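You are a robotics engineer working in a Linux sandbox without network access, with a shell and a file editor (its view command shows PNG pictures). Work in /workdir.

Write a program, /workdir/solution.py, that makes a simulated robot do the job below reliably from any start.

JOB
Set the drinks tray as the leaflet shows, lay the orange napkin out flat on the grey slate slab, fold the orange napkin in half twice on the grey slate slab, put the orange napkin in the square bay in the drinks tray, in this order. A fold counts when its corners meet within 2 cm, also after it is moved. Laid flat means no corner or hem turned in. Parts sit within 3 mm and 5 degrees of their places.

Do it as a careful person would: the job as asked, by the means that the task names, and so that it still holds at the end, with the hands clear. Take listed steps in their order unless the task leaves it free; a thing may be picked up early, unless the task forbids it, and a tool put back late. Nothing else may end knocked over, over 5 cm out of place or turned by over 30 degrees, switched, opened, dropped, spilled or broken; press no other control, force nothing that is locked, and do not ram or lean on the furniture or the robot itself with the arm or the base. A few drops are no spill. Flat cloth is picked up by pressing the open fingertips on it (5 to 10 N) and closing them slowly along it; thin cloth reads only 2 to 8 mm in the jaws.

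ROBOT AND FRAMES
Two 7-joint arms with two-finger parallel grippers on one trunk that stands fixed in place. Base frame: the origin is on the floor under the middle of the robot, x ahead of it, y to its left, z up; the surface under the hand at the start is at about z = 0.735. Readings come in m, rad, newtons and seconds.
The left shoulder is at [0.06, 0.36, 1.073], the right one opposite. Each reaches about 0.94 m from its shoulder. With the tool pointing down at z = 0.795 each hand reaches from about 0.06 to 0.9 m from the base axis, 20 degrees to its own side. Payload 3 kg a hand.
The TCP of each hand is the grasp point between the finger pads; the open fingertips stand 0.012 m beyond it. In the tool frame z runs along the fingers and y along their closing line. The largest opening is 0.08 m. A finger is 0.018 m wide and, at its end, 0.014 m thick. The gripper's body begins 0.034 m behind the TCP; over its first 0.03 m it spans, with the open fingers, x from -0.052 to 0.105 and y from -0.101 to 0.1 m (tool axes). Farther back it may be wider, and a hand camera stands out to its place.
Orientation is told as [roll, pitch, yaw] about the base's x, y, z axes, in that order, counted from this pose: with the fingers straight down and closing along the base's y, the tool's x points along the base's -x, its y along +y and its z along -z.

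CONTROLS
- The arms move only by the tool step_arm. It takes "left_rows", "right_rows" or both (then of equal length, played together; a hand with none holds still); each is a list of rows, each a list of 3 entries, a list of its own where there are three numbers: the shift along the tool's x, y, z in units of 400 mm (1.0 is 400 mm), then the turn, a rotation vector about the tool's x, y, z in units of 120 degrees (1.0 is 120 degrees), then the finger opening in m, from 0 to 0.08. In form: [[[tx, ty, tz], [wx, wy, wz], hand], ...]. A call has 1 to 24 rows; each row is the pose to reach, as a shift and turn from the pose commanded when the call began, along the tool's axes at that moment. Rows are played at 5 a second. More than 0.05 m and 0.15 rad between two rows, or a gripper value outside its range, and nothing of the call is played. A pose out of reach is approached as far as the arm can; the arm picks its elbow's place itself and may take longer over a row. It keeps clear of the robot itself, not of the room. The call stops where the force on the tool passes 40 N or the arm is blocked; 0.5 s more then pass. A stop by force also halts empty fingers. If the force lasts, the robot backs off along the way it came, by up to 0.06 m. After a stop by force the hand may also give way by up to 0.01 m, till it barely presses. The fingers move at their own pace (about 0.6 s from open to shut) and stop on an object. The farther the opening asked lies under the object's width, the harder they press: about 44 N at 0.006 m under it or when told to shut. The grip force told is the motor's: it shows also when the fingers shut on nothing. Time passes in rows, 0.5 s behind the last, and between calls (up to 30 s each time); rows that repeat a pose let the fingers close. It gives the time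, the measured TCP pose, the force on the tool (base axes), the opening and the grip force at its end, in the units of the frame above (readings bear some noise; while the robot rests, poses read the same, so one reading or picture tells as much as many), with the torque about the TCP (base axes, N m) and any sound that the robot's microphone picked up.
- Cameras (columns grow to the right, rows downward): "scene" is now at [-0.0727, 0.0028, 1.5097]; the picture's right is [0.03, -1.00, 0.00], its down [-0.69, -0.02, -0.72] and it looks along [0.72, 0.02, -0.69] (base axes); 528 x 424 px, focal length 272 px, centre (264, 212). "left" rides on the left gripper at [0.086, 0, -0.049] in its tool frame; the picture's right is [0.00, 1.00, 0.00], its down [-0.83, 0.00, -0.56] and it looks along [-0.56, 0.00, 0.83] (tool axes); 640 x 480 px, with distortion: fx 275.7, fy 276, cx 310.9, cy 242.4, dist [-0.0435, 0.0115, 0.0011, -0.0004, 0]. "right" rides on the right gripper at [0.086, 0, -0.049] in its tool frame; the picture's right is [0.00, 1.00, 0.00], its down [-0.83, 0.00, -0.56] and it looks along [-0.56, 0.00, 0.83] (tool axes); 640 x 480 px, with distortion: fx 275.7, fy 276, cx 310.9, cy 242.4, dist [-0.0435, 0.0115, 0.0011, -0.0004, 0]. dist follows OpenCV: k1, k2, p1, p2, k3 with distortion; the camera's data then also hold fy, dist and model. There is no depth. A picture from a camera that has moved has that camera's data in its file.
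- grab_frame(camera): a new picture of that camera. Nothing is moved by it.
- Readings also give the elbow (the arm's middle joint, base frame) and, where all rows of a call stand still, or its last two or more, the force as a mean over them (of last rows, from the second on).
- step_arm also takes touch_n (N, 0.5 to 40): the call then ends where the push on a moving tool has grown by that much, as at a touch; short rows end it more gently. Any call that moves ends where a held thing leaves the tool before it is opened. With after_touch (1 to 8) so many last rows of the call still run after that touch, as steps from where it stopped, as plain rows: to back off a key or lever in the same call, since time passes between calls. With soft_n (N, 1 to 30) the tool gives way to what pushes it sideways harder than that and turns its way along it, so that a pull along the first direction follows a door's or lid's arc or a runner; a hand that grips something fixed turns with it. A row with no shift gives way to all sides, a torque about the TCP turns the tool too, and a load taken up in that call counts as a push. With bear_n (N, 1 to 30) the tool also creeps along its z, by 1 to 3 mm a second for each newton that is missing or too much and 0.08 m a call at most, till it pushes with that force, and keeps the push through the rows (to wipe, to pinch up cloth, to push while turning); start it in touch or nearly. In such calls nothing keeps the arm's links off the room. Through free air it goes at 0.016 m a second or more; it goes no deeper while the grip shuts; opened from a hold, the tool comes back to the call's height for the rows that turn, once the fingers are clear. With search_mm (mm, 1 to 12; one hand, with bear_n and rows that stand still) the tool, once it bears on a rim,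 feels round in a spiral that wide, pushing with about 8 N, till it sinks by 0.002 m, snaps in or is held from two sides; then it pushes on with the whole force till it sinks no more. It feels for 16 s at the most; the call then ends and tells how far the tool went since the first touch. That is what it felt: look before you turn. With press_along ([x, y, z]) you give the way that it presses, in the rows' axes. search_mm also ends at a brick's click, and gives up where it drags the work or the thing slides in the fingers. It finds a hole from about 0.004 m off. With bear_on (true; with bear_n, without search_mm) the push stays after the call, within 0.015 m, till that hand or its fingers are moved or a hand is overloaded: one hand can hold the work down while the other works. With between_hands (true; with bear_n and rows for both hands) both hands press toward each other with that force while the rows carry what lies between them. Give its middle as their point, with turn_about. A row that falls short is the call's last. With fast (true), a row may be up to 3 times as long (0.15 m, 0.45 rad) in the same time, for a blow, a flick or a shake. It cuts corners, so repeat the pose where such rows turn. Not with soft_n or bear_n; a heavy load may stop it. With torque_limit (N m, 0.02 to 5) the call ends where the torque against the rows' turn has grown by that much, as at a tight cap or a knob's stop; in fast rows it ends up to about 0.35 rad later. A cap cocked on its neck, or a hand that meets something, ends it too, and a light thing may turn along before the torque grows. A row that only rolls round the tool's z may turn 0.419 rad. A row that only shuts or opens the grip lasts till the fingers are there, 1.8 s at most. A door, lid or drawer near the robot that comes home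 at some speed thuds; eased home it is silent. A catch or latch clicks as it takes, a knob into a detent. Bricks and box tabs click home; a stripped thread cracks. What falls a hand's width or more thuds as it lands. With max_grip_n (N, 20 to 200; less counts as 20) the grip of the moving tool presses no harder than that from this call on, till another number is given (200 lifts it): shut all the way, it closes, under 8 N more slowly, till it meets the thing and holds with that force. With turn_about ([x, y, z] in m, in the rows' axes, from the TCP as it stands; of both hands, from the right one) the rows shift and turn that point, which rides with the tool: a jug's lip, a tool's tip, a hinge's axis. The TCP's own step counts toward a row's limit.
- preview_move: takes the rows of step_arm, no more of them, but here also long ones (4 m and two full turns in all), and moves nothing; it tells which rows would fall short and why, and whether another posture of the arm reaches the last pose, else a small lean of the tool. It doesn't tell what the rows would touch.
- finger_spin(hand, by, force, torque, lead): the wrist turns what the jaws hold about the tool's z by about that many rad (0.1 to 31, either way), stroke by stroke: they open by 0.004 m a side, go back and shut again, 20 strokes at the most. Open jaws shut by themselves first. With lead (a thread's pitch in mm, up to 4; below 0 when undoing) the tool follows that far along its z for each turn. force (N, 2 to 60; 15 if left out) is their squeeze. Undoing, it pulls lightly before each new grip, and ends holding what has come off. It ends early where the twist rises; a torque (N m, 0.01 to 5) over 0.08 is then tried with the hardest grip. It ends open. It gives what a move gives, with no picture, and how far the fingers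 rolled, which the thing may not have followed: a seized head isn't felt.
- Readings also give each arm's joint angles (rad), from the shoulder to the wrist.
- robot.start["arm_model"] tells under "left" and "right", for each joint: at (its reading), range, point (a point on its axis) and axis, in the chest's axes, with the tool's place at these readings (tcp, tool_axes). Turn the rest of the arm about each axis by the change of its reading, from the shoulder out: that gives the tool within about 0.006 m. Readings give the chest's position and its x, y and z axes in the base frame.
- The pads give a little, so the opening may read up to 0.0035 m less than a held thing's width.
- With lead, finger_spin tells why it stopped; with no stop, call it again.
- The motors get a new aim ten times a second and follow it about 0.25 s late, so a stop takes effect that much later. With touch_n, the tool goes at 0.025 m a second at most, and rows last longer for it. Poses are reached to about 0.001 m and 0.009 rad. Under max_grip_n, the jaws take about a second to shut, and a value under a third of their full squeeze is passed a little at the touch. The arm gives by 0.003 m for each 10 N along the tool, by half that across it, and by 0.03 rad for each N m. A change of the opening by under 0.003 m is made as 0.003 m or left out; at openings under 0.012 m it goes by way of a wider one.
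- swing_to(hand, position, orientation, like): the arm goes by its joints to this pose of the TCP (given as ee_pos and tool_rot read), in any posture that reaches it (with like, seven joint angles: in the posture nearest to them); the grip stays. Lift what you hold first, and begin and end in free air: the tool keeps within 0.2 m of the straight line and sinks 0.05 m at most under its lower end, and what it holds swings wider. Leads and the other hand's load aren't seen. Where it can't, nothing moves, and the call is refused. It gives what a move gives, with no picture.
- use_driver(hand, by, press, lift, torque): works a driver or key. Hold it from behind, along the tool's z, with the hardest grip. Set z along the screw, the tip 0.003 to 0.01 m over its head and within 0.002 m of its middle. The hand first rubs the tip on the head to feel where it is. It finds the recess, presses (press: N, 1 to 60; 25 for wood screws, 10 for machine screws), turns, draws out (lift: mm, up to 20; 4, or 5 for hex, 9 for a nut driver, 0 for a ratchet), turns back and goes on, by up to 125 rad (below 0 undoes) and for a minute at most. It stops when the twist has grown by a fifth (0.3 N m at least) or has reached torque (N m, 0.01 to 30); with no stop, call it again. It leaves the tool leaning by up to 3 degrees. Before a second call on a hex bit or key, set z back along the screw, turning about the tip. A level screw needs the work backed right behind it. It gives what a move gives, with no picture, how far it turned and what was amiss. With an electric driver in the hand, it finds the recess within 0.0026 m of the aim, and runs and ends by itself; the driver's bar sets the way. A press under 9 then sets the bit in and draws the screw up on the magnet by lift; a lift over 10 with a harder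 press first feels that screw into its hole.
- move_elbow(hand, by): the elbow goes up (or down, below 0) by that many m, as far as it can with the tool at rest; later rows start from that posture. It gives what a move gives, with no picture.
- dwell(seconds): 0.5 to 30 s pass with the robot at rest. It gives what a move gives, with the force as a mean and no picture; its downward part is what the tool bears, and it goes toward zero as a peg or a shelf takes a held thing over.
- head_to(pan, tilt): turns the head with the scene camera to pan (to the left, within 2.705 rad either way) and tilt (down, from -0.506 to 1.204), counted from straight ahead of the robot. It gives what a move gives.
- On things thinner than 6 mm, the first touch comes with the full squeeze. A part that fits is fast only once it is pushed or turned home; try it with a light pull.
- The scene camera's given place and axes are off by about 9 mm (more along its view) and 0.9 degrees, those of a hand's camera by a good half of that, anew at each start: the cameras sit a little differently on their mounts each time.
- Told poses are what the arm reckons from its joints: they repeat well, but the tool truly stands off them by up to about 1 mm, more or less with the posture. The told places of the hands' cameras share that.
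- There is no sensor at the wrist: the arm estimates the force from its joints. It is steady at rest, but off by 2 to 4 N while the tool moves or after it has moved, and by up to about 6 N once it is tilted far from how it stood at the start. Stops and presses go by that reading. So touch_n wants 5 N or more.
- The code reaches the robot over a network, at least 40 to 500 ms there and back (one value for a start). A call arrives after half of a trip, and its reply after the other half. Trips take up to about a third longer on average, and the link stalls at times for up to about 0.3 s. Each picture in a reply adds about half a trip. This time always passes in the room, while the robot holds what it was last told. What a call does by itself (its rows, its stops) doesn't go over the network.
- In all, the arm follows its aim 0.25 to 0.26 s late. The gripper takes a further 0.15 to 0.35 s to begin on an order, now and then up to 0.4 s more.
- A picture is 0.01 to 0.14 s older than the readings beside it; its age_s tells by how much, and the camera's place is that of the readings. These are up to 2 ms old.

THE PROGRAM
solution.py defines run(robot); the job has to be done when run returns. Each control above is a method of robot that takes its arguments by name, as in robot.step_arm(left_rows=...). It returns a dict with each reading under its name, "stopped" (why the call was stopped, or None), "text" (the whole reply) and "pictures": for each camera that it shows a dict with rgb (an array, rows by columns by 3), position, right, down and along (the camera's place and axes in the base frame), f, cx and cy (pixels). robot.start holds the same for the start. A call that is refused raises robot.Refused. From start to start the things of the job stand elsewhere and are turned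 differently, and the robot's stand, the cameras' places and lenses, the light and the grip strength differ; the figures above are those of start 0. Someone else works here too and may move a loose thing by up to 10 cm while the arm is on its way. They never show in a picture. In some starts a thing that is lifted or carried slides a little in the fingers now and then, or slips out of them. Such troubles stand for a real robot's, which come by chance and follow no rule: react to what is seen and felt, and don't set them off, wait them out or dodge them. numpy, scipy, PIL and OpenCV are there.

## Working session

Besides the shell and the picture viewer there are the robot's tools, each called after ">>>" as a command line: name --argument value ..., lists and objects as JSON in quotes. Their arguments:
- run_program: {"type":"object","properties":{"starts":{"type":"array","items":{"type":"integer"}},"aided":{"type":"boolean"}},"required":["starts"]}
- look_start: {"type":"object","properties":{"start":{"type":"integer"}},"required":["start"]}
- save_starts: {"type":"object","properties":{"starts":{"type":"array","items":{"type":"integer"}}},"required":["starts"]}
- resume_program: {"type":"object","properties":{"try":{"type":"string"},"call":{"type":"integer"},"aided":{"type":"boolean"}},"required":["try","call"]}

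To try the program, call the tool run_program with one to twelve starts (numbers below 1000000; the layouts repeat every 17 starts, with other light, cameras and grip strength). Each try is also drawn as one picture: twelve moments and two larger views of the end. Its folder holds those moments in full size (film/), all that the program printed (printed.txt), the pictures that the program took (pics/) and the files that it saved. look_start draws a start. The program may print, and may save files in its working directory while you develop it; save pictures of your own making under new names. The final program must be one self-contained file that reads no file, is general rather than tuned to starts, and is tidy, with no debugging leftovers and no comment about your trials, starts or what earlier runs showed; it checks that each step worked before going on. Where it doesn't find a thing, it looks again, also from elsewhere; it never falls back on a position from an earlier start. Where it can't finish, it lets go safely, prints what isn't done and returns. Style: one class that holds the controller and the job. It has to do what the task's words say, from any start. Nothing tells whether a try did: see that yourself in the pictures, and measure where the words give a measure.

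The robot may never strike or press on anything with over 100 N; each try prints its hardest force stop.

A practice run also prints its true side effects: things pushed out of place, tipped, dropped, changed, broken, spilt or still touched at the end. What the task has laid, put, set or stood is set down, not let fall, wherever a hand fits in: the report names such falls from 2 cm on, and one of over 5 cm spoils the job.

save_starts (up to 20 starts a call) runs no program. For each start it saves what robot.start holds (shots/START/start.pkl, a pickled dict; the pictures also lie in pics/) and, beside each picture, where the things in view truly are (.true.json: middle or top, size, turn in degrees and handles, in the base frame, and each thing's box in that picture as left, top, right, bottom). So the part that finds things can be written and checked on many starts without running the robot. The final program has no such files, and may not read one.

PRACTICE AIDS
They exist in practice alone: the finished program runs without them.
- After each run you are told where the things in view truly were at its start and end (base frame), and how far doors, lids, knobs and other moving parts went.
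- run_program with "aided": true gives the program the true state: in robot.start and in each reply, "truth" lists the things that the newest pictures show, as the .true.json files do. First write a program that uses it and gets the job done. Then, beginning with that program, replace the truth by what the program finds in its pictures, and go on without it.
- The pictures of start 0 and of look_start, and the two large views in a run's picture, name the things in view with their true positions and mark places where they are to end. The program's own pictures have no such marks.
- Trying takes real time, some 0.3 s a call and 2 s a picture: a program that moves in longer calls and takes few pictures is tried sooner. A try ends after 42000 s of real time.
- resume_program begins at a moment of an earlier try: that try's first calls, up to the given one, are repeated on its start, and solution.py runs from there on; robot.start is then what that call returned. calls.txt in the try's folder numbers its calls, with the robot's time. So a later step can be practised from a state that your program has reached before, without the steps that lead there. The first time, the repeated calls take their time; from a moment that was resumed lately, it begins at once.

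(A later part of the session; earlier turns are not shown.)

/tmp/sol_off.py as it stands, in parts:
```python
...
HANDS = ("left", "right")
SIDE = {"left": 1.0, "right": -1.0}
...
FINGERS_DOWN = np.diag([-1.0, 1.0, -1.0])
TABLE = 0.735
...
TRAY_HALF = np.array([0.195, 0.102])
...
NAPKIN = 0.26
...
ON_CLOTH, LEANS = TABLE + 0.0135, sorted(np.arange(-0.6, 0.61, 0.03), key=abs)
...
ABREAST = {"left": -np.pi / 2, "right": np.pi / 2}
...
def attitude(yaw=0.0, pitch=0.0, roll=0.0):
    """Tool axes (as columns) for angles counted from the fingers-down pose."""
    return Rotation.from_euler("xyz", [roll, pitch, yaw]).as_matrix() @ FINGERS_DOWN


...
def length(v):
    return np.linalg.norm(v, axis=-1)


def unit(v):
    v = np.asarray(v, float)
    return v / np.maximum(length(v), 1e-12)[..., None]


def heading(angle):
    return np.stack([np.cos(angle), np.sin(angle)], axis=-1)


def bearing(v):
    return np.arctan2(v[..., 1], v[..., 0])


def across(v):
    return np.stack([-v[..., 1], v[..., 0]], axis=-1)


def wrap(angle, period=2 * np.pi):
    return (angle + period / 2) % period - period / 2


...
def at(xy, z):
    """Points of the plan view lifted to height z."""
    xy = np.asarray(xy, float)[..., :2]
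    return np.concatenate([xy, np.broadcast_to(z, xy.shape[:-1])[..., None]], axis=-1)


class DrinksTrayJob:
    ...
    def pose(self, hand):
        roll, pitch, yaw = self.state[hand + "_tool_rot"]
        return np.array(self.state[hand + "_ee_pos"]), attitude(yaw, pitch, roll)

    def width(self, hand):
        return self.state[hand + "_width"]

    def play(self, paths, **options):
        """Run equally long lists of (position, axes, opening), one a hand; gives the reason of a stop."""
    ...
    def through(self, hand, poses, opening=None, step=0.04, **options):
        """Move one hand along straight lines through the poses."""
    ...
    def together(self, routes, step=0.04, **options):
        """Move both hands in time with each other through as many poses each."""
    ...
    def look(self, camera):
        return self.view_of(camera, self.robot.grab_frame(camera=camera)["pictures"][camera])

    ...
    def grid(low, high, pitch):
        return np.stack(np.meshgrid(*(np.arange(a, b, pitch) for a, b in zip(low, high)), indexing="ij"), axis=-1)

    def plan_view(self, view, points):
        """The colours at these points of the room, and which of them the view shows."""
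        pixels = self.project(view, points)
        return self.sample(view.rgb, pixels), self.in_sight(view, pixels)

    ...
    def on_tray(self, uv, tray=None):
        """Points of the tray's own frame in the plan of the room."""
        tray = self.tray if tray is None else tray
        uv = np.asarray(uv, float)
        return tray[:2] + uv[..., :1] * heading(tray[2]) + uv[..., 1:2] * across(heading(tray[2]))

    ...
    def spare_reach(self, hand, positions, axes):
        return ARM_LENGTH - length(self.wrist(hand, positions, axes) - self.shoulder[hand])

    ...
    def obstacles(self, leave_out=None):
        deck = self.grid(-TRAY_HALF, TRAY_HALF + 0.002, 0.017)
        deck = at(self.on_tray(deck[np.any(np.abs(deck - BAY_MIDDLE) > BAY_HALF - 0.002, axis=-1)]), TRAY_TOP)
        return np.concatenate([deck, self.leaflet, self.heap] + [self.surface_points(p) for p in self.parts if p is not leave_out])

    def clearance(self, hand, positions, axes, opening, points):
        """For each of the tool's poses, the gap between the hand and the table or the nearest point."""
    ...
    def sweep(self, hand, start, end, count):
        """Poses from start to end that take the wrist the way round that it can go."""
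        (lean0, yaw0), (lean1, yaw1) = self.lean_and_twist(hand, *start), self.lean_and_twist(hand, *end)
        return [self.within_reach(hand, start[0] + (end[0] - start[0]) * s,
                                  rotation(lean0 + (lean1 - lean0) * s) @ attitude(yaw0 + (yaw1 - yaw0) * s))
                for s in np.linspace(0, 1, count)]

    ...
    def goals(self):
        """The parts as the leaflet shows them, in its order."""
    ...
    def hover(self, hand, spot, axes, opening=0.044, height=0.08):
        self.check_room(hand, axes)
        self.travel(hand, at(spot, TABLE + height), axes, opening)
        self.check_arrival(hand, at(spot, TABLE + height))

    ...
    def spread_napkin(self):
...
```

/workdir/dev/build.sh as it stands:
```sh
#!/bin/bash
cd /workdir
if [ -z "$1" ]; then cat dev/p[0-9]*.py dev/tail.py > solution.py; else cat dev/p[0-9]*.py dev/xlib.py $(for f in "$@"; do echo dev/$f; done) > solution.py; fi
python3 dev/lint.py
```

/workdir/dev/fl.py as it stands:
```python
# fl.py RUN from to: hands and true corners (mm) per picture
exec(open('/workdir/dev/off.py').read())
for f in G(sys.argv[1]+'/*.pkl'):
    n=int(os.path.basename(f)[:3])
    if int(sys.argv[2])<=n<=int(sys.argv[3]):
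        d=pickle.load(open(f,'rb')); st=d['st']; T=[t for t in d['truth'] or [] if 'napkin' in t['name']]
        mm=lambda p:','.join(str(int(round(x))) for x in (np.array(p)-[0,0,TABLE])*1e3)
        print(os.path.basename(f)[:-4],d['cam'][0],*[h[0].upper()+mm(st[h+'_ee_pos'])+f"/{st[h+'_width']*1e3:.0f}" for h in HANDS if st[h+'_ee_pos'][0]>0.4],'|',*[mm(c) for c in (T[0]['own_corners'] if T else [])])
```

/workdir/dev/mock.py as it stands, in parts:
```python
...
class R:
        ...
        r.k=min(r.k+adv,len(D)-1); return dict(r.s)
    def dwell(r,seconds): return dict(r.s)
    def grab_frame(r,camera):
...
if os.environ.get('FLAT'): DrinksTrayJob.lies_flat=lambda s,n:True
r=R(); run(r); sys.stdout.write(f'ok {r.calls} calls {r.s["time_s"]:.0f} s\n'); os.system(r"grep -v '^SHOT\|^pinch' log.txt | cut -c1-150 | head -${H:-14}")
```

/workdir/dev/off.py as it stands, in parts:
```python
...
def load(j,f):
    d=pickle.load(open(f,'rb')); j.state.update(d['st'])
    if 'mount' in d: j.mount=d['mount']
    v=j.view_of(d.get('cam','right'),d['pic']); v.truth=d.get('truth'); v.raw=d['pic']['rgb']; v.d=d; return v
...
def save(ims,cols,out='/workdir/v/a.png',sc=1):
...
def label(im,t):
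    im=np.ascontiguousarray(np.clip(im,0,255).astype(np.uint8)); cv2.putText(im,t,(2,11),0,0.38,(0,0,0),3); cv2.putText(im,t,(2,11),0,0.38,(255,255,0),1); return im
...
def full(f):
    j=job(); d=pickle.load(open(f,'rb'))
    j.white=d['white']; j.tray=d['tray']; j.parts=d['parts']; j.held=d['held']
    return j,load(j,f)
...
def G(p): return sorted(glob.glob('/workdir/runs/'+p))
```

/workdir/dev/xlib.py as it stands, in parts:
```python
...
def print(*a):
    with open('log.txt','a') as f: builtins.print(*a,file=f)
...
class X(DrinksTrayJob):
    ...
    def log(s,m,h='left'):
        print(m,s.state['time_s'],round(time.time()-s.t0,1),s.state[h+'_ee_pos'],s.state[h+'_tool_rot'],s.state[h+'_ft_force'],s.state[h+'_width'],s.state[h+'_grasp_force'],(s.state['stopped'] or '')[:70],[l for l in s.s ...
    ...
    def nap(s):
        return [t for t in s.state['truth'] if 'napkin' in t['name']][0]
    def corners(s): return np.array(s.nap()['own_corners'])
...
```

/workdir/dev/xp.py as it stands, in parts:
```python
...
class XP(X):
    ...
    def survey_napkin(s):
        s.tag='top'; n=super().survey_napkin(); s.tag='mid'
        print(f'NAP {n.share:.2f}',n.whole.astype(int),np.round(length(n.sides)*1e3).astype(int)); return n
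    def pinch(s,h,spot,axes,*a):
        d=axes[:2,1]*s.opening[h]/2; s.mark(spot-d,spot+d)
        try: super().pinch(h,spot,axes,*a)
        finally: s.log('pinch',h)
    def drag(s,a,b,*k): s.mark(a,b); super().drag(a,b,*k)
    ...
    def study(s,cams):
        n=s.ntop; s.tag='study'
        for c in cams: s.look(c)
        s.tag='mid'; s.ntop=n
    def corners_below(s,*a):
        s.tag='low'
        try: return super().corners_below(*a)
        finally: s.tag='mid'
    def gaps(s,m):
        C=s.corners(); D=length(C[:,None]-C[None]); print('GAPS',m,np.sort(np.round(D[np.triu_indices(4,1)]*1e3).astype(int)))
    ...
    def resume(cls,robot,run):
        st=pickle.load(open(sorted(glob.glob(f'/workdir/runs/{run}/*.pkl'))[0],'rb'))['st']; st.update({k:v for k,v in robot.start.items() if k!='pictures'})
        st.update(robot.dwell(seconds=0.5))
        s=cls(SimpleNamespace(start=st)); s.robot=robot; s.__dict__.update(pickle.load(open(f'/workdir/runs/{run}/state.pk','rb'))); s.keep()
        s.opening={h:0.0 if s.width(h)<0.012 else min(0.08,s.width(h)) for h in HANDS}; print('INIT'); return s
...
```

View /workdir/v/a.png

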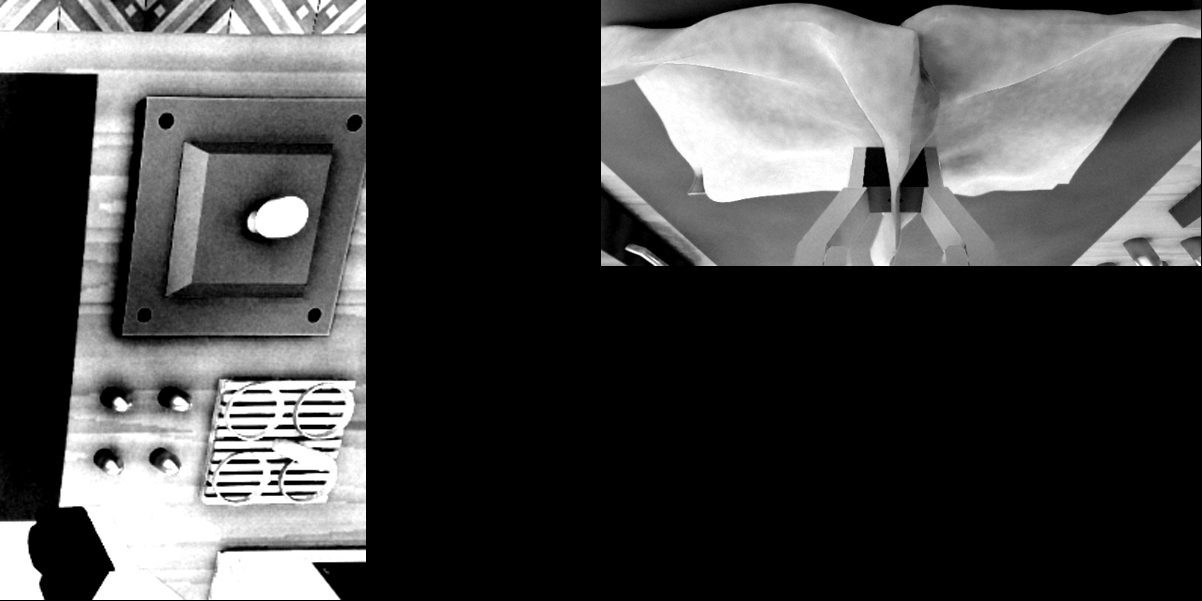

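```bash
cd /workdir
grep -n "grab_frame" runs/019_start3/calls.txt | sed -n '74,82p'; python3 dev/fl.py 019_start3 76 81; python3 dev/fl.py 020_start36 249 256; grep "SHOT 25[03]\|SHOT 256" runs/020_start36/log.txt | cut -c1-70
cat > dev/x12.py <<'E'
@guarded
def run(robot):
    s=XP(robot); s.tray=np.array([0.76,0,1.57])
    def poses(mid,b,span,cfg,z):
        o={}
        for h,(cam,lean) in zip(HANDS,cfg):
            out=SIDE[h]*heading(b)
            o[h]=(at(np.array(mid)+out*span/2,z), attitude(bearing(-out),-lean) if cam=='o' else attitude(bearing(out),lean))
        return o
    for b,cfg in [(1.57,(('o',0),('o',0))),(1.57,(('o',.35),('o',.35))),(1.85,(('o',.35),('o',.35))),(1.57,(('o',.35),('i',.6))),(1.57,(('o',.35),('i',.8))),(1.57,(('o',.35),('i',1.0))),(1.57,(('o',0),('i',1.0))),
                  (0.8,(('o',.35),('i',.8))),(0,(('o',.35),('i',.8))),(0,(('o',.35),('i',1.0))),(1.57,(('i',.6),('i',.6))),(1.57,(('i',.8),('i',.8)))]:
        mid=(0.56,0.2); z=0.93
        for h in HANDS:
            P=poses(mid,b,0.4,cfg,z); s.through(h,s.sweep(h,s.pose(h),P[h],12),0.04)
        s.together({h:[p] for h,p in poses(mid,b,0.24,cfg,z).items()})
        s.together({h:[p] for h,p in poses(mid,b,0.05 if cfg[1][1]>0.7 else 0.09 if cfg[1][1]>0.1 else 0.13,cfg,z).items()},step=0.005)
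        print('SPAN',b,cfg,round(length(s.pose('left')[0]-s.pose('right')[0]),3),s.pose('left')[0],s.pose('right')[0],s.state['stopped'])
E
dev/build.sh xp.py x12.py && H=30 python3 dev/mock.py runs/019_start3/076top.pkl | tail -3
```

```text
238:238 517.0 s grab_frame
247:247 543.2 s grab_frame
254:254 568.2 s grab_frame
269:269 609.3 s grab_frame
276:276 634.6 s grab_frame
291:291 676.9 s grab_frame
298:298 703.0 s grab_frame
313:313 748.9 s grab_frame
320:320 772.8 s grab_frame
076top l L750,328,252/80 | 517,458,4 535,205,1 775,224,4 768,479,1
077hang s L660,449,300/2 R659,213,300/3 | 660,463,287 661,207,285 676,215,78 670,465,75
078top l L750,328,252/80 | 686,459,7 661,209,2 591,203,1 585,462,1
079hang s L658,448,300/2 R658,212,300/2 | 657,459,60 691,203,75 657,199,273 651,461,277
080top l L751,328,251/80 | 772,459,1 759,194,14 525,199,1 519,455,1
081hang s L659,449,300/2 R659,213,300/3 | 655,453,73 679,198,103 657,211,275 659,466,287
249study s L643,366,165/2 R638,154,165/2 | 651,129,52 663,139,45 637,390,32 645,386,33
250top l L750,263,252/80 | 683,132,7 651,134,11 689,390,1 694,389,2
251study l L623,262,36/2 | 689,162,7 664,153,16 688,370,1 692,361,2
252study s L625,263,160/2 | 686,260,40 665,252,26 678,277,25 689,277,43
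253top l L750,262,252/80 | 693,269,1 661,277,1 682,294,1 694,276,2
254study s R632,214,152/3 | 686,209,42 639,213,43 651,232,33 664,233,49
255study r R632,214,152/3 | 686,210,42 639,214,43 651,233,33 664,234,49
256bay r R765,-171,170/80 | 817,-278,9 839,-241,9 839,-242,13 827,-252,13
SHOT 250 top 2031.5 open 0.48 top 0.761 [[683, 132, 7], [651, 134, 11]
SHOT 253 top 2070.2 open 0.25 top 0.773 [[693, 269, 1], [661, 277, 1],
SHOT 256 bay 2132.6 open 0.25 top 0.784 [[817, -278, 9], [839, -241, 9
UNUSED {'fold_once', 'spread_napkin', 'fold_again', 'stow', 'rays'}
SPAN 1.57 (('i', 0.6), ('i', 0.6)) 0.09 [0.56  0.245 0.93 ] [0.56  0.155 0.93 ] None
SPAN 1.57 (('i', 0.8), ('i', 0.8)) 0.05 [0.56  0.225 0.93 ] [0.56  0.175 0.93 ] None
ok 59 calls 273 s
```

>>> run_program --starts '[0]' --aided true

```text
start 0: the program ran to its end; ended at 204 s after 67 calls; force stops 0; side effects: none; picture: runs/021_start0/film.png
truly, at the start (base frame, m): walnut drinks tray middle [0.782, -0.018, 0.746], turned 80.0 degrees; walnut wine decanter middle [0.858, -0.311, 0.799], turned -165.0 degrees; amber glass stopper middle [0.745, -0.262, 0.753], turned -100.0 degrees; green liqueur glass middle [0.532, -0.031, 0.762], turned 97.0 degrees; green liqueur glass middle [0.566, 0.134, 0.762], turned 172.0 degrees; green liqueur glass middle [0.595, -0.088, 0.762], turned -99.0 degrees; green liqueur glass middle [0.598, -0.011, 0.762], turned 92.0 degrees; green liqueur glass middle [0.544, -0.296, 0.762], turned -6.0 degrees; green liqueur glass middle [0.606, -0.21, 0.762], turned -73.0 degrees; yellow olive pot middle [0.63, -0.286, 0.759], turned 2.0 degrees; yellow pot lid middle [0.574, -0.374, 0.75], turned -114.0 degrees; orange napkin middle [0.7,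 0.343, 0.751], its own corners [[0.73, 0.403, 0.736], [0.717, 0.276, 0.736], [0.732, 0.311, 0.766], [0.619, 0.429, 0.736]], 31% lying open; grey slate slab top [0.72, 0.313, 0.735], turned 0.0 degrees; square bay in the drinks tray top [0.765, -0.111, 0.743], turned 80.0 degrees; wooden stopper ring middle [0.738, -0.342, 0.743], turned -90.0 degrees
truly, at the end (base frame, m): walnut drinks tray middle [0.782, -0.018, 0.746], turned 80.0 degrees; walnut wine decanter middle [0.858, -0.311, 0.799], turned -165.0 degrees; amber glass stopper middle [0.745, -0.262, 0.753], turned -100.0 degrees; green liqueur glass middle [0.532, -0.031, 0.762], turned 97.0 degrees; green liqueur glass middle [0.566, 0.134, 0.762], turned 172.0 degrees; green liqueur glass middle [0.595, -0.088, 0.762], turned -99.0 degrees; green liqueur glass middle [0.598, -0.011, 0.762], turned 92.0 degrees; green liqueur glass middle [0.606, -0.21, 0.762], turned -73.0 degrees; yellow olive pot middle [0.63, -0.286, 0.759], turned 2.0 degrees; orange napkin middle [0.7, 0.343, 0.751], its own corners [[0.73, 0.403, 0.736], [0.717, 0.276, 0.736], [0.732, 0.311, 0.766], [0.619, 0.429, 0.736]], 31% lying open; grey slate slab top [0.72, 0.313, 0.735], turned 0.0 degrees; square bay in the drinks tray top [0.765, -0.111, 0.743], turned 80.0 degrees; brass acorn cap middle [0.785, 0.515, 0.747], turned -90.0 degrees; green roof middle [0.645, 0.597, 0.759], turned -90.0 degrees; brass acorn cap middle [0.84, 0.515, 0.747], turned -90.0 degrees; brass acorn cap middle [0.785, 0.565, 0.747], turned -90.0 degrees
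```

```bash
cd /workdir && grep "SPAN\|CRASH" runs/021_start0/log.txt; grep '!' runs/021_start0/log.txt | grep -o "\['.*" | cut -c1-220 | sort | uniq | head -4
```

```text
SPAN 1.57 (('o', 0), ('o', 0)) 0.132 [0.5599 0.266  0.9293] [0.5609 0.1344 0.9306] None
SPAN 1.57 (('o', 0.35), ('o', 0.35)) 0.09 [0.5599 0.2447 0.9297] [0.5601 0.1548 0.9302] None
SPAN 1.85 (('o', 0.35), ('o', 0.35)) 0.091 [0.5467 0.2435 0.9292] [0.5726 0.1566 0.9304] None
SPAN 1.57 (('o', 0.35), ('i', 0.6)) 0.091 [0.56   0.2453 0.9311] [0.5609 0.1545 0.9309] None
SPAN 1.57 (('o', 0.35), ('i', 0.8)) 0.049 [0.5604 0.225  0.9305] [0.5587 0.1757 0.93  ] None
SPAN 1.57 (('o', 0.35), ('i', 1.0)) 0.051 [0.5602 0.2251 0.9298] [0.5596 0.1744 0.9304] None
SPAN 1.57 (('o', 0), ('i', 1.0)) 0.051 [0.5604 0.2257 0.9298] [0.5599 0.1747 0.9294] None
SPAN 0.8 (('o', 0.35), ('i', 0.8)) 0.051 [0.5785 0.2184 0.9312] [0.5425 0.1828 0.9303] None
SPAN 0 (('o', 0.35), ('i', 0.8)) 0.222 [0.6846 0.1989 0.9292] [0.4629 0.1911 0.9285] None
SPAN 0 (('o', 0.35), ('i', 1.0)) 0.179 [0.6576 0.1989 0.9298] [0.4788 0.19   0.927 ] None
SPAN 1.57 (('i', 0.6), ('i', 0.6)) 0.098 [0.5609 0.2488 0.9303] [0.5616 0.1506 0.9316] None
SPAN 1.57 (('i', 0.8), ('i', 0.8)) 0.057 [0.5606 0.2286 0.9309] [0.5612 0.1718 0.9307] None
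['right hand out of reach, approached as far as the arm can: row 1 (row 1: joint 5, 6 at its end (1 is at the shoulder); short by 0.005 m and 0.052 rad)']
['right hand out of reach, approached as far as the arm can: row 1 (row 1: joint 5, 6 at its end (1 is at the shoulder); short by 0.018 m and 0.07 rad)']
['right hand out of reach, approached as far as the arm can: row 2 (row 2: the arm would meet the other arm; short by 0.008 m and 0.017 rad)']
['right hand out of reach, approached as far as the arm can: row 3 (row 3: joint 5, 6 at its end (1 is at the shoulder); short by 0.004 m and 0.017 rad)']
```

```bash
cd /workdir
cat > dev/t_reach.py <<'E'
exec(open('/workdir/dev/off.py').read())
import json
def world(k):
    T=json.load(open(f'/workdir/shots/{k}/pics/000_scene.true.json')); T=T if isinstance(T,list) else T['things']
    tr=[t for t in T if t['name'].endswith('drinks tray') and 'bay' not in t['name']][0]; sl=[t for t in T if 'slab' in t['name']][0]
    j=DrinksTrayJob(SimpleNamespace(start=pickle.load(open(f'/workdir/shots/{k}/start.pkl','rb'))))
    j.tray=np.array([*tr['centre'][:2],np.radians([v for kk,v in tr.items() if 'yaw' in kk or 'turn' in kk][0])]); j.parts=j.goals()
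    j.slab=np.array(sl['top'][:2])+np.array([[-.179,-.166],[.179,.166]])
    C=j.on_tray(TRAY_HALF*np.array([(1,1),(1,-1),(-1,1),(-1,-1)])); j.C=C[np.argsort(-C[:,1])[:2]]; j.C=j.C[np.argsort(j.C[:,0])]
    j.stage=np.array([j.slab[:,0].mean(),(max(C[:,1].max()+0.02,j.slab[0,1])+j.slab[1,1])/2])
    b=j.grid((j.slab[0,0],j.slab[1,1]+0.028),j.slab[1]+(0.05,0.2),0.015).reshape(-1,2); j.heap=np.concatenate([at(b,TABLE+0.01),at(b,TABLE+0.03),at(b+(0,0.07),TABLE+0.05)])
    return j
if __name__=='__main__':
  for k in range(17):
    j=world(k); y=j.stage[1]-0.115; P=j.obstacles(); out=[]
    for pit,rol in ((np.arange(-.4,.01,.04),[0]),(np.arange(-.4,.01,.04),np.arange(-.8,.81,.08))):
        A=np.array([attitude(np.pi/2,p,r) for p in pit for r in rol]); best=None
        for x in np.arange(0.52,0.8,0.005):
            Q=np.tile([x,y,ON_CLOTH+0.003],(len(A),1)); ok=(j.spare_reach('right',Q,A)>0.005)&(j.clearance('right',Q,A,0.03,P)>0.007)
            if not ok.any(): break
            best=x
        out.append(best and round(best,3))
    print(k,'sh',j.shoulder['right'][:2],'slab',j.slab[0],'tray',np.round(j.C,2).ravel(),int(np.degrees(j.tray[2])),'lane %.3f'%y,'max x level/free',out)
E
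python3 dev/t_reach.py
```

```text
0 sh [ 0.0599 -0.3601] slab [0.541 0.147] tray [0.72 0.19 0.92 0.16] 80 lane 0.230 max x level/free [np.float64(0.65), np.float64(0.685)]
1 sh [ 0.06 -0.36] slab [0.541 0.147] tray [0.68 0.13 0.88 0.14] -89 lane 0.203 max x level/free [np.float64(0.655), np.float64(0.695)]
2 sh [ 0.0599 -0.36  ] slab [0.541 0.097] tray [0.67 0.08 0.87 0.07] 89 lane 0.148 max x level/free [np.float64(0.655), np.float64(0.675)]
3 sh [ 0.06 -0.36] slab [0.541 0.147] tray [0.68 0.15 0.89 0.16] -87 lane 0.213 max x level/free [np.float64(0.655), np.float64(0.695)]
4 sh [ 0.06   -0.3602] slab [0.541 0.147] tray [0.7  0.11 0.91 0.09] -95 lane 0.198 max x level/free [np.float64(0.665), np.float64(0.705)]
5 sh [ 0.06 -0.36] slab [0.541 0.147] tray [0.7 0.2 0.9 0.2] 90 lane 0.233 max x level/free [np.float64(0.65), np.float64(0.68)]Traceback (most recent call last):
  File "/workdir/dev/t_reach.py", line 15, in <module>
    j=world(k); y=j.stage[1]-0.115; P=j.obstacles(); out=[]
  File "/workdir/dev/t_reach.py", line 5, in world
    tr=[t for t in T if t['name'].endswith('drinks tray') and 'bay' not in t['name']][0]; sl=[t for t in T if 'slab' in t['name']][0]
                                                                                             ~~~~~~~~~~~~~~~~~~~~~~~~~~~~~~~~~~~~~^^^
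IndexError: list index out of range
```

```bash
cd /workdir && python3 - <<'E'
s=open('dev/t_reach.py').read()
s=s.replace("sl=[t for t in T if 'slab' in t['name']][0]","sl=dict(top=[0.72,{6:.363,2:.263,7:.263,12:.213,13:.213}.get(k,.313)])").replace("best and round(best,3)","best and round(float(best),3)").replace("'sh',j.shoulder['right'][:2],","").replace("range(17)","range(6,17)")
open('dev/t_reach.py','w').write(s)
E
python3 dev/t_reach.py; grep -h INIT runs/0{19,20}_*/log.txt
```

```text
6 slab [0.541 0.197] tray [0.7  0.23 0.91 0.21] 84 lane 0.275 max x level/free [0.61, 0.645]
7 slab [0.541 0.097] tray [0.71 0.14 0.91 0.12] -95 lane 0.180 max x level/free [0.675, 0.715]
8 slab [0.541 0.147] tray [0.68 0.2  0.89 0.2 ] -88 lane 0.236 max x level/free [0.645, 0.675]
9 slab [0.541 0.147] tray [0.71 0.18 0.92 0.17] 87 lane 0.226 max x level/free [0.655, 0.69]
10 slab [0.541 0.147] tray [0.7  0.15 0.91 0.14] -91 lane 0.208 max x level/free [0.67, 0.7]
11 slab [0.541 0.147] tray [0.7  0.13 0.9  0.12] -94 lane 0.202 max x level/free [0.66, 0.705]
12 slab [0.541 0.047] tray [0.66 0.06 0.86 0.06] -91 lane 0.117 max x level/free [0.735, 0.775]
13 slab [0.541 0.047] tray [0.69 0.09 0.89 0.1 ] 92 lane 0.132 max x level/free [0.68, 0.695]
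14 slab [0.541 0.147] tray [0.68 0.12 0.88 0.13] -86 lane 0.201 max x level/free [0.655, 0.7]
15 slab [0.541 0.147] tray [0.67 0.09 0.87 0.1 ] -87 lane 0.198 max x level/free [0.66, 0.695]
16 slab [0.541 0.147] tray [0.67 0.12 0.88 0.14] -86 lane 0.203 max x level/free [0.66, 0.695]
INIT [0.542 0.149 0.896 0.477] [0.719  0.3438] 496.0
INIT [0.54   0.1447 0.898  0.4767] [0.719 0.317] 372.6
INIT [0.542  0.0451 0.898  0.3771] [0.72   0.2306] 436.2
INIT [0.54   0.1461 0.898  0.4781] [0.719  0.3276] 416.1
INIT [0.542  0.1972 0.898  0.5272] [0.72   0.3889] 610.1
INIT [0.54   0.1467 0.898  0.4787] [0.719  0.3127] 1943.3
INIT [0.542  0.1465 0.898  0.4785] [0.72   0.3452] 764.4
INIT [0.54   0.1445 0.898  0.4765] [0.719 0.327] 1433.7
INIT [0.54   0.1458 0.898  0.4778] [0.719  0.3487] 1465.5
INIT [0.542  0.1966 0.9    0.5266] [0.721  0.3885] 3104.4
INIT [0.542  0.0468 0.898  0.3768] [0.72   0.2302] 2282.8
INIT [0.54   0.0967 0.898  0.4287] [0.719  0.2627] 1780.6
INIT [0.542  0.1457 0.898  0.4757] [0.72   0.3494] 2904.0
```

```bash
cd /workdir && cat > dev/xf.py <<'E'
class XF(XP):
    INSET,SIDEIN,E,WIPE,FORCE,W,LOW=0.0,0.014,0.022,0.03,6,0.044,0.009
    def leaning(self, hand, spot, yaw, apart, rolls=(0.0,)):
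        leans = np.array(list(itertools.product(rolls, -np.arange(apart, 0.41, 0.02))))
        axes = Rotation.from_euler("xyz", at(leans, yaw)).as_matrix() @ FINGERS_DOWN
        positions = at(spot, TABLE + 0.005) - 0.012 * axes[..., 2]
        room = np.minimum(self.spare_reach(hand, positions, axes), self.clearance(hand, positions, axes, 0.04, self.obstacles()))
        return axes[np.argmax(np.minimum(room, 0.007) - 0.001 * length(leans))]
    def rel(s,m,cams=HANDS):
        s.study(cams); C=s.corners()
        for h in s.pinching:
            p,a=s.pose(h); R=(C-p-0.012*a[:,2])@a*[1,-SIDE[h]*-1,-1]*1e3
            print('REL',m,h,round(s.width(h)*1e3,1),'out,fwd,up',[r.round().astype(int).tolist() for r in R if length(r)<70])
    def fold(self, napkin):
        near = {"right": napkin.points[0], "left": napkin.points[3]}
        line = unit(near["left"] - near["right"]); way = -across(line)
        apart = 0.28 * (length(napkin.sides[3]) < 0.2)
        self.hover("left", near["left"] + 0.1 * line, attitude(ABREAST["left"]), height=0.16)
        for hand, point in near.items():
            inward = -SIDE[hand] * line
            axes = self.leaning(hand, point + self.SIDEIN * inward, bearing(inward), apart)
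            offset = self.SIDEIN * inward + self.INSET * way - 0.012 * axes[:2, 2]
            self.hover(hand, point + offset, axes, self.W)
            self.pinch(hand, self.corners_below(hand, [point], 0.04)[0].point + offset, axes, self.FORCE)
        tips = {hand: (self.pose(hand)[0] + 0.012 * self.pose(hand)[1][:, 2])[:2] for hand in HANDS}
        span = length(tips["left"] - tips["right"])
        lanes = {"right": self.stage[1] - 0.116, "left": self.stage[1] - 0.116 + span}
        far = self.slab[0, 0] + 0.008 + NAPKIN / 2
        axes = {hand: self.leaning(hand, (far, lanes[hand]), ABREAST[hand], apart, np.arange(-0.8, 0.81, 0.05)) for hand in HANDS}
        def go(stops, step):
            self.together({hand: [(at(spot, TABLE + height) - 0.012 * axes[hand][:, 2], axes[hand]) for spot, height in stops(hand)] for hand in HANDS}, step)
        back = far - NAPKIN + self.E
        go(lambda h: [(tips[h], 0.025), ((back, lanes[h]), 0.025), ((back + 0.04, lanes[h]), 0.075), ((back + 0.108, lanes[h]), 0.104)], 0.012)
        self.rel('apex',['scene'])
        goals = {hand: self.corners_below(hand, [np.array([far, lanes[hand] + SIDE[hand] * self.SIDEIN])], 0.05)[0].point for hand in HANDS}
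        for height in (0.04, self.LOW):
            print('GOALS',[(g-min(self.corners()[:,:2],key=lambda c:length(c-g))).round(4)*1e3 for g in goals.values()],goals)
            line = unit(goals["left"] - goals["right"]); way = -across(line)
            ends = {hand: goals[hand] - SIDE[hand] * self.SIDEIN * line - self.E * way for hand in HANDS}
            go(lambda h: [(ends[h] - 0.85 * (height - self.LOW) * way, height)], 0.008)
            if height > 0.02:
                try: goals = {hand: self.corners_below(hand, [goals[hand]], 0.025)[0].point for hand in HANDS}
                except Mishap: print('NOSEE')
        self.rel('down')
        self.play({hand: [(*self.pose(hand), 0.02)] * 3 for hand in HANDS}); self.pinching.clear()
        self.study(HANDS)
        go(lambda h: [(ends[h] + self.WIPE * way, self.LOW), (ends[h] + self.WIPE * way, 0.06)], 0.008)
    def pairs(s,m):
        C=s.corners(); C=C[np.lexsort([C[:,2]])]; print('C',m,np.round((C-[0,0,TABLE])*1e3).astype(int).tolist(),'top',round((s.nap()['top_z']-TABLE)*1e3),'open',s.nap()['lies_open']); s.gaps(m)
E
cat > dev/x13.py <<'E'
@guarded
def run(robot):
    s=XF.resume(robot,'019_start3')
    n=s.spread_napkin(); print('FLAT',s.state['time_s'])
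    s.fold(n); n=s.survey_napkin(); s.pairs(1)
E
dev/build.sh xp.py xf.py x13.py && FLAT=1 H=30 python3 dev/mock.py runs/019_start3/076top.pkl | tail -8
```

```text
Traceback (most recent call last):
  File "/workdir/dev/lint.py", line 8, in <module>
    if isinstance(f,ast.Assign): A|={x.id for x in f.targets}
                                     ^^^^
AttributeError: 'Tuple' object has no attribute 'id'
```

```bash
cd /workdir && sed -i 's/A|={x.id for x in f.targets}/A|={x.id for t in f.targets for x in ast.walk(t) if isinstance(x,ast.Name)}/' dev/lint.py && dev/build.sh xp.py xf.py x13.py && FLAT=1 H=30 python3 dev/mock.py runs/019_start3/076top.pkl | tail -8
```

```text
UNUSED {'fold_once', 'fold_again', 'rays', 'stow'}
  File "/workdir/solution.py", line 1686, in corners_below
    try: return super().corners_below(*a)
                ~~~~~~~~~~~~~~~~~~~~~^^^^
  File "/workdir/solution.py", line 1370, in corners_below
    raise Mishap("the napkin no longer lies where it was seen")
Mishap: the napkin no longer lies where it was seen

ok 15 calls 48 s
```

```bash
cd /workdir && python3 - <<'E'
s=open('dev/mock.py').read()
s=s.replace("r=R(); run(r)","if os.environ.get('SEE'): DrinksTrayJob.corners_below=lambda s,h,P,*a:[SimpleNamespace(point=np.array(p)) for p in P if s.look(h)]\nr=R(); run(r)")
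s=s.replace("    def dwell(r,seconds)","    def swing_to(r,hand,position,orientation,like):\n        r.s[hand+'_ee_pos']=list(position); r.s[hand+'_tool_rot']=list(orientation); r.s[hand+'_joint angles']=list(like); r.s['stopped']=None; return dict(r.s)\n    def dwell(r,seconds)")
open('dev/mock.py','w').write(s)
E
SEE=1 FLAT=1 H=30 python3 dev/mock.py runs/019_start3/076top.pkl | tail -8 | cut -c1-120
```

```text
GOALS [array([-90. , -24.8]), array([-97. , -26.4])] {'left': array([0.678 , 0.4542]), 'right': array([0.678 , 0.1976])}
GOALS [array([-90. , -24.8]), array([-97. , -26.4])] {'left': array([0.678 , 0.4542]), 'right': array([0.678 , 0.1976])}
REL down left 2.0 out,fwd,up []
REL down right 2.0 out,fwd,up []
NAP 0.94 [1 1 1 0] [245 253 248 257]
C 1 [[535, 205, 1], [768, 479, 1], [517, 458, 4], [775, 224, 4]] top 22 open 0.88
GAPS 1 [241 252 254 255 348 360]
ok 22 calls 80 s
```

>>> resume_program --try "019_start3" --call 254 --aided true

```text
start 3: the program ran to its end; ended at 658 s after 43 calls; force stops 0; side effects: none; picture: runs/022_start3/film.png
truly, at the start (base frame, m): walnut drinks tray middle [0.796, -0.043, 0.746], turned -87.0 degrees; walnut wine decanter middle [0.932, -0.327, 0.799], turned 167.0 degrees; amber glass stopper middle [0.736, -0.292, 0.754], turned -81.0 degrees; green liqueur glass middle [0.637, 0.107, 0.762], turned -52.0 degrees; green liqueur glass middle [0.574, -0.005, 0.762], turned -92.0 degrees; green liqueur glass middle [0.61, -0.161, 0.762], turned 88.0 degrees; green liqueur glass middle [0.629, -0.069, 0.762], turned -168.0 degrees; green liqueur glass middle [0.54, -0.11, 0.762], turned 18.0 degrees; green liqueur glass middle [0.652, -0.307, 0.762], turned -118.0 degrees; yellow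 olive pot middle [0.819, -0.303, 0.759], turned 5.0 degrees; yellow pot lid middle [0.563, -0.26, 0.75], turned -92.0 degrees; orange napkin middle [0.712, 0.366, 0.751], its own corners [[0.708, 0.426, 0.736], [0.778, 0.365, 0.736], [0.714, 0.301, 0.736], [0.622, 0.434, 0.736]], 33% lying open; grey slate slab top [0.72, 0.313, 0.735], turned 0.0 degrees; square bay in the drinks tray top [0.791, 0.052, 0.743], turned -87.0 degrees; brass acorn cap middle [0.785, 0.515, 0.747], turned -90.0 degrees; green roof middle [0.645, 0.597, 0.759], turned -90.0 degrees
truly, at the end (base frame, m): walnut drinks tray middle [0.797, -0.043, 0.746], turned -86.0 degrees; walnut wine decanter middle [0.844, -0.076, 0.807], turned 160.0 degrees; amber glass stopper middle [0.845, -0.076, 0.875], turned -51.0 degrees; green liqueur glass middle [0.742, -0.21, 0.77], turned -29.0 degrees; green liqueur glass middle [0.87, -0.202, 0.77], turned -69.0 degrees; green liqueur glass middle [0.804, -0.149, 0.77], turned 60.0 degrees; green liqueur glass middle [0.738, -0.154, 0.77], turned -160.0 degrees; green liqueur glass middle [0.806, -0.206, 0.77], turned 3.0 degrees; green liqueur glass middle [0.868, -0.146, 0.77], turned -98.0 degrees; yellow olive pot middle [0.749, -0.082, 0.767], turned -3.0 degrees; yellow pot lid middle [0.749, -0.083, 0.799], turned -145.0 degrees; orange napkin middle [0.619, 0.319, 0.737], its own corners [[0.678, 0.448, 0.737], [0.667, 0.191, 0.749], [0.679, 0.192, 0.736], [0.688, 0.447, 0.736]], 49% lying open; grey slate slab top [0.72, 0.313, 0.735], turned 0.0 degrees; square bay in the drinks tray top [0.791, 0.052, 0.743], turned -86.0 degrees; brass acorn cap middle [0.785, 0.515, 0.747], turned -90.0 degrees; brass acorn cap middle [0.84, 0.515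, 0.747], turned -90.0 degrees
```

```bash
cd /workdir; cat > dev/lf.sh <<'E'
#!/bin/bash
grep -v '^SHOT\|^pinch\|changed by as\|^INIT' /workdir/runs/$1/log.txt | sed 's/array//g' | cut -c1-${2:-170}
E
chmod +x dev/lf.sh; dev/lf.sh 022_start3; python3 dev/fl.py 022_start3 1 30; python3 - <<'E'
exec(open('/workdir/dev/off.py').read())
F=G('022_start3/*.pkl'); save([label(full(f)[1].raw[140:460,110:530],f[-14:]) for f in F[-7:-1]],3,sc=0.8)
E
grep -c . runs/022_start3/calls.txt; tail -2 runs/022_start3/calls.txt
```

```text
NAP 0.93 [1 1 1 0] [245 253 248 258]
NAP 1.01 [1 1 1 1] [254 256 262 260]
FLAT 586.9
REL apex right 2.1 out,fwd,up [[14, 0, -1]]
REL apex left 1.8 out,fwd,up [[15, 0, 12]]
GOALS [([-1.7,  0. ]), ([0.5, 1.9])] {'left': ([0.6873, 0.446 ]), 'right': ([0.6705, 0.1919])}
GOALS [([-1.5,  0.5]), ([0.2, 2.2])] {'left': ([0.6875, 0.4465]), 'right': ([0.6702, 0.1922])}
REL down right 2.1 out,fwd,up [[14, 0, 0], [19, 21, -9]]
REL down left 1.8 out,fwd,up [[15, 0, 12], [13, 24, -8]]
NAP 0.53 [1 1 1 1] [128 251 135 269]
C 1 [[679, 192, 1], [688, 447, 1], [678, 448, 2], [667, 191, 14]] top 14 open 0.49
GAPS 1 [ 10  18 255 256 257 258]
001top l L750,328,252/80 | 517,458,4 535,205,1 775,224,4 768,479,1
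002top l L751,328,252/80 | 579,454,10 575,198,1 831,200,4 838,458,1
003low r L574,556,162/45 R578,210,80/44 | 579,454,10 575,198,1 831,200,4 838,458,1
004low l L576,443,80/45 R576,212,14/2 | 578,459,7 576,199,1 811,187,4 834,444,1
005study s L548,443,115/2 R545,209,115/2 | 548,458,115 548,198,100 670,190,4 689,446,1
006low l L548,443,115/2 R545,209,115/2 | 548,458,115 547,198,100 670,190,4 689,446,1
007low r L548,443,115/2 R545,209,115/2 | 548,458,115 547,198,100 670,190,4 689,446,1
008low l L637,435,52/2 R621,207,51/2 | 638,450,51 623,196,36 670,190,4 689,446,1
009low r L637,435,52/2 R621,207,51/2 | 638,450,51 623,196,36 670,190,4 689,446,1
010study l L665,434,21/2 R647,205,21/2 | 665,449,21 649,194,6 671,190,1 689,447,1
011study r L665,434,21/2 R647,205,21/2 | 665,449,21 649,194,6 671,190,1 689,447,1
012study l L664,434,21/20 R647,205,21/20 | 674,447,16 642,194,17 670,190,1 689,447,1
013study r L664,434,21/20 R647,205,21/20 | 674,447,16 642,194,17 670,190,1 689,447,1
014top l L750,328,253/80 | 678,448,2 667,191,14 679,192,1 688,447,1
297
296 657.6 s step_arm
297 657.8 s grab_frame
```

View /workdir/v/a.png

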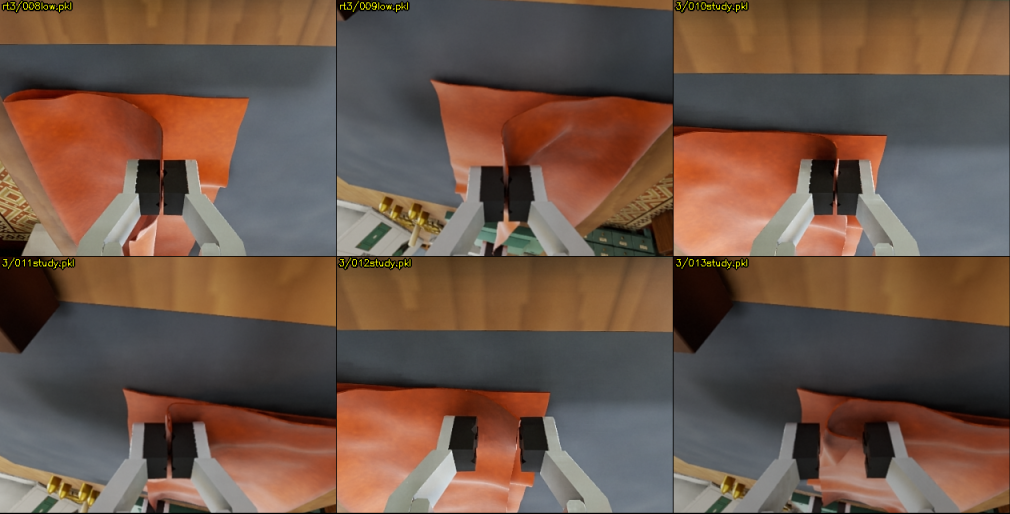

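```bash
cd /workdir && python3 - <<'E'
exec(open('/workdir/dev/off.py').read())
F=G('022_start3/*.pkl'); ims=[]
def enh(c): 
    c=cv2.resize(c,None,fx=2.6,fy=2.6,interpolation=cv2.INTER_CUBIC).astype(float); return (c+1.5*(c-cv2.GaussianBlur(c,(0,0),6)))*1.3
for k in (5,6,12): ims.append(label(enh(full(F[k])[1].raw[300:450,250:370]),F[k][-12:]))
j,v=full(F[-1]); P=j.grid((0.53,0.17),(0.71,0.47),0.0012)[::-1,::-1]; ims.append(enh(j.plan_view(v,at(P,TABLE+0.002))[0]))
save([np.hstack([np.clip(i,0,255)[:390] for i in ims])],1,sc=0.8)
E
```

```text
(no output)
```

View /workdir/v/a.png

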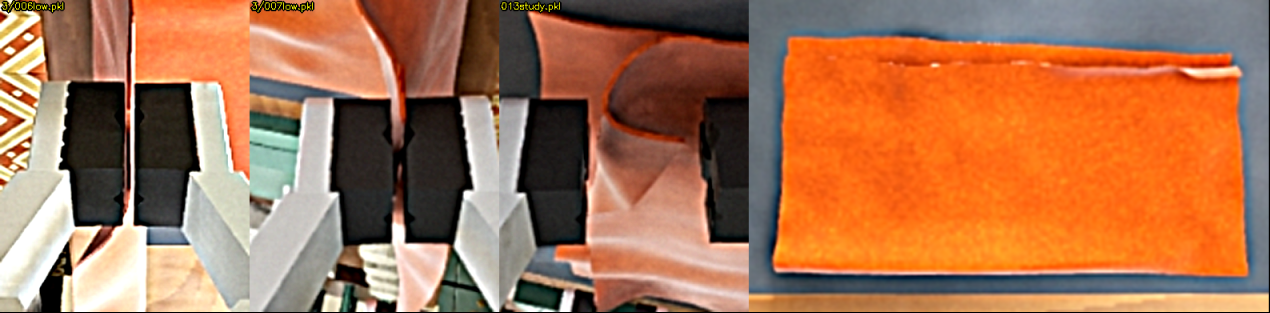

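```bash
cd /workdir
python3 - <<'E'
s=open('dev/xf.py').read()
s=s.replace("0.0,0.014,0.022,0.03,6,0.044,0.009","0.001,0.013,0.012,0.02,8,0.044,0.009")
s=s.replace("""        go(lambda h: [(ends[h] + self.WIPE * way, self.LOW), (ends[h] + self.WIPE * way, 0.06)], 0.008)""",
"""        go(lambda h: [(ends[h] + k * self.WIPE * way, height + 0.024 * abs(axes[h][2, 1])) for k, height in ((0, self.LOW), (1, self.LOW), (1, 0.06))], 0.008)""")
s=s.replace("        self.study(HANDS)\n        go(","        go(").replace("self.rel('apex',['scene'])","pass").replace("self.rel('down')","self.rel('down',['right'])")
open('dev/xf.py','w').write(s)
E
cat > dev/x13.py <<'E'
@guarded
def run(robot):
    s=XF.resume(robot,'019_start3')
    n=s.spread_napkin(); print('FLAT',s.state['time_s'])
    s.fold(n); n=s.survey_napkin(); s.pairs(1)
    s.drag(n.points.mean(axis=0), np.array([s.slab[0,0]+0.16,s.stage[1]-0.065]), bearing(across(n.sides[3])), wrap(np.pi-bearing(n.sides[3])), 0.08)
    n=s.survey_napkin(); s.pairs('turn')
    s.fold(n); n=s.survey_napkin(); s.pairs(2)
E
dev/build.sh xp.py xf.py x13.py && SEE=1 FLAT=1 H=30 python3 dev/mock.py runs/019_start3/076top.pkl | tail -3 | cut -c1-120
```

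```text
UNUSED {'rays', 'stow', 'fold_once', 'fold_again'}
C 2 [[535, 205, 1], [768, 479, 1], [517, 458, 4], [775, 224, 4]] top 22 open 0.88
GAPS 2 [241 252 254 255 348 360]
ok 50 calls 176 s
```

>>> resume_program --try "019_start3" --call 254 --aided true

```text
start 3: the program ran to its end; ended at 752 s after 75 calls; force stops 0; side effects: none; picture: runs/023_start3/film.png
truly, at the start (base frame, m): walnut drinks tray middle [0.796, -0.043, 0.746], turned -87.0 degrees; walnut wine decanter middle [0.932, -0.327, 0.799], turned 167.0 degrees; amber glass stopper middle [0.736, -0.292, 0.754], turned -81.0 degrees; green liqueur glass middle [0.637, 0.107, 0.762], turned -52.0 degrees; green liqueur glass middle [0.574, -0.005, 0.762], turned -92.0 degrees; green liqueur glass middle [0.61, -0.161, 0.762], turned 88.0 degrees; green liqueur glass middle [0.629, -0.069, 0.762], turned -168.0 degrees; green liqueur glass middle [0.54, -0.11, 0.762], turned 18.0 degrees; green liqueur glass middle [0.652, -0.307, 0.762], turned -118.0 degrees; yellow olive pot middle [0.819, -0.303, 0.759], turned 5.0 degrees; yellow pot lid middle [0.563, -0.26, 0.75], turned -92.0 degrees; orange napkin middle [0.712, 0.366, 0.751], its own corners [[0.708, 0.426, 0.736], [0.778, 0.365, 0.736], [0.714, 0.301, 0.736], [0.622, 0.434, 0.736]], 33% lying open; grey slate slab top [0.72, 0.313, 0.735], turned 0.0 degrees; square bay in the drinks tray top [0.791, 0.052, 0.743], turned -87.0 degrees; brass acorn cap middle [0.785, 0.515, 0.747], turned -90.0 degrees; green roof middle [0.645, 0.597, 0.759], turned -90.0 degrees
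truly, at the end (base frame, m): walnut drinks tray middle [0.797, -0.043, 0.746], turned -86.0 degrees; walnut wine decanter middle [0.844, -0.076, 0.807], turned 160.0 degrees; amber glass stopper middle [0.845, -0.076, 0.875], turned -51.0 degrees; green liqueur glass middle [0.742, -0.21, 0.77], turned -29.0 degrees; green liqueur glass middle [0.87, -0.202, 0.77], turned -69.0 degrees; green liqueur glass middle [0.804, -0.149, 0.77], turned 60.0 degrees; green liqueur glass middle [0.738, -0.154, 0.77], turned -160.0 degrees; green liqueur glass middle [0.806, -0.206, 0.77], turned 3.0 degrees; green liqueur glass middle [0.868, -0.146, 0.77], turned -98.0 degrees; yellow olive pot middle [0.749, -0.082, 0.767], turned -3.0 degrees; yellow pot lid middle [0.749, -0.083, 0.799], turned -145.0 degrees; orange napkin middle [0.62, 0.242, 0.741], its own corners [[0.696, 0.183, 0.736], [0.702, 0.174, 0.739], [0.561, 0.295, 0.754], [0.681, 0.19, 0.735]], 28% lying open; grey slate slab top [0.72, 0.313, 0.735], turned 0.0 degrees; square bay in the drinks tray top [0.791, 0.052, 0.743], turned -86.0 degrees; brass acorn cap middle [0.785, 0.515, 0.747], turned -90.0 degrees; brass acorn cap middle [0.84, 0.515, 0.747], turned -90.0 degrees
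```

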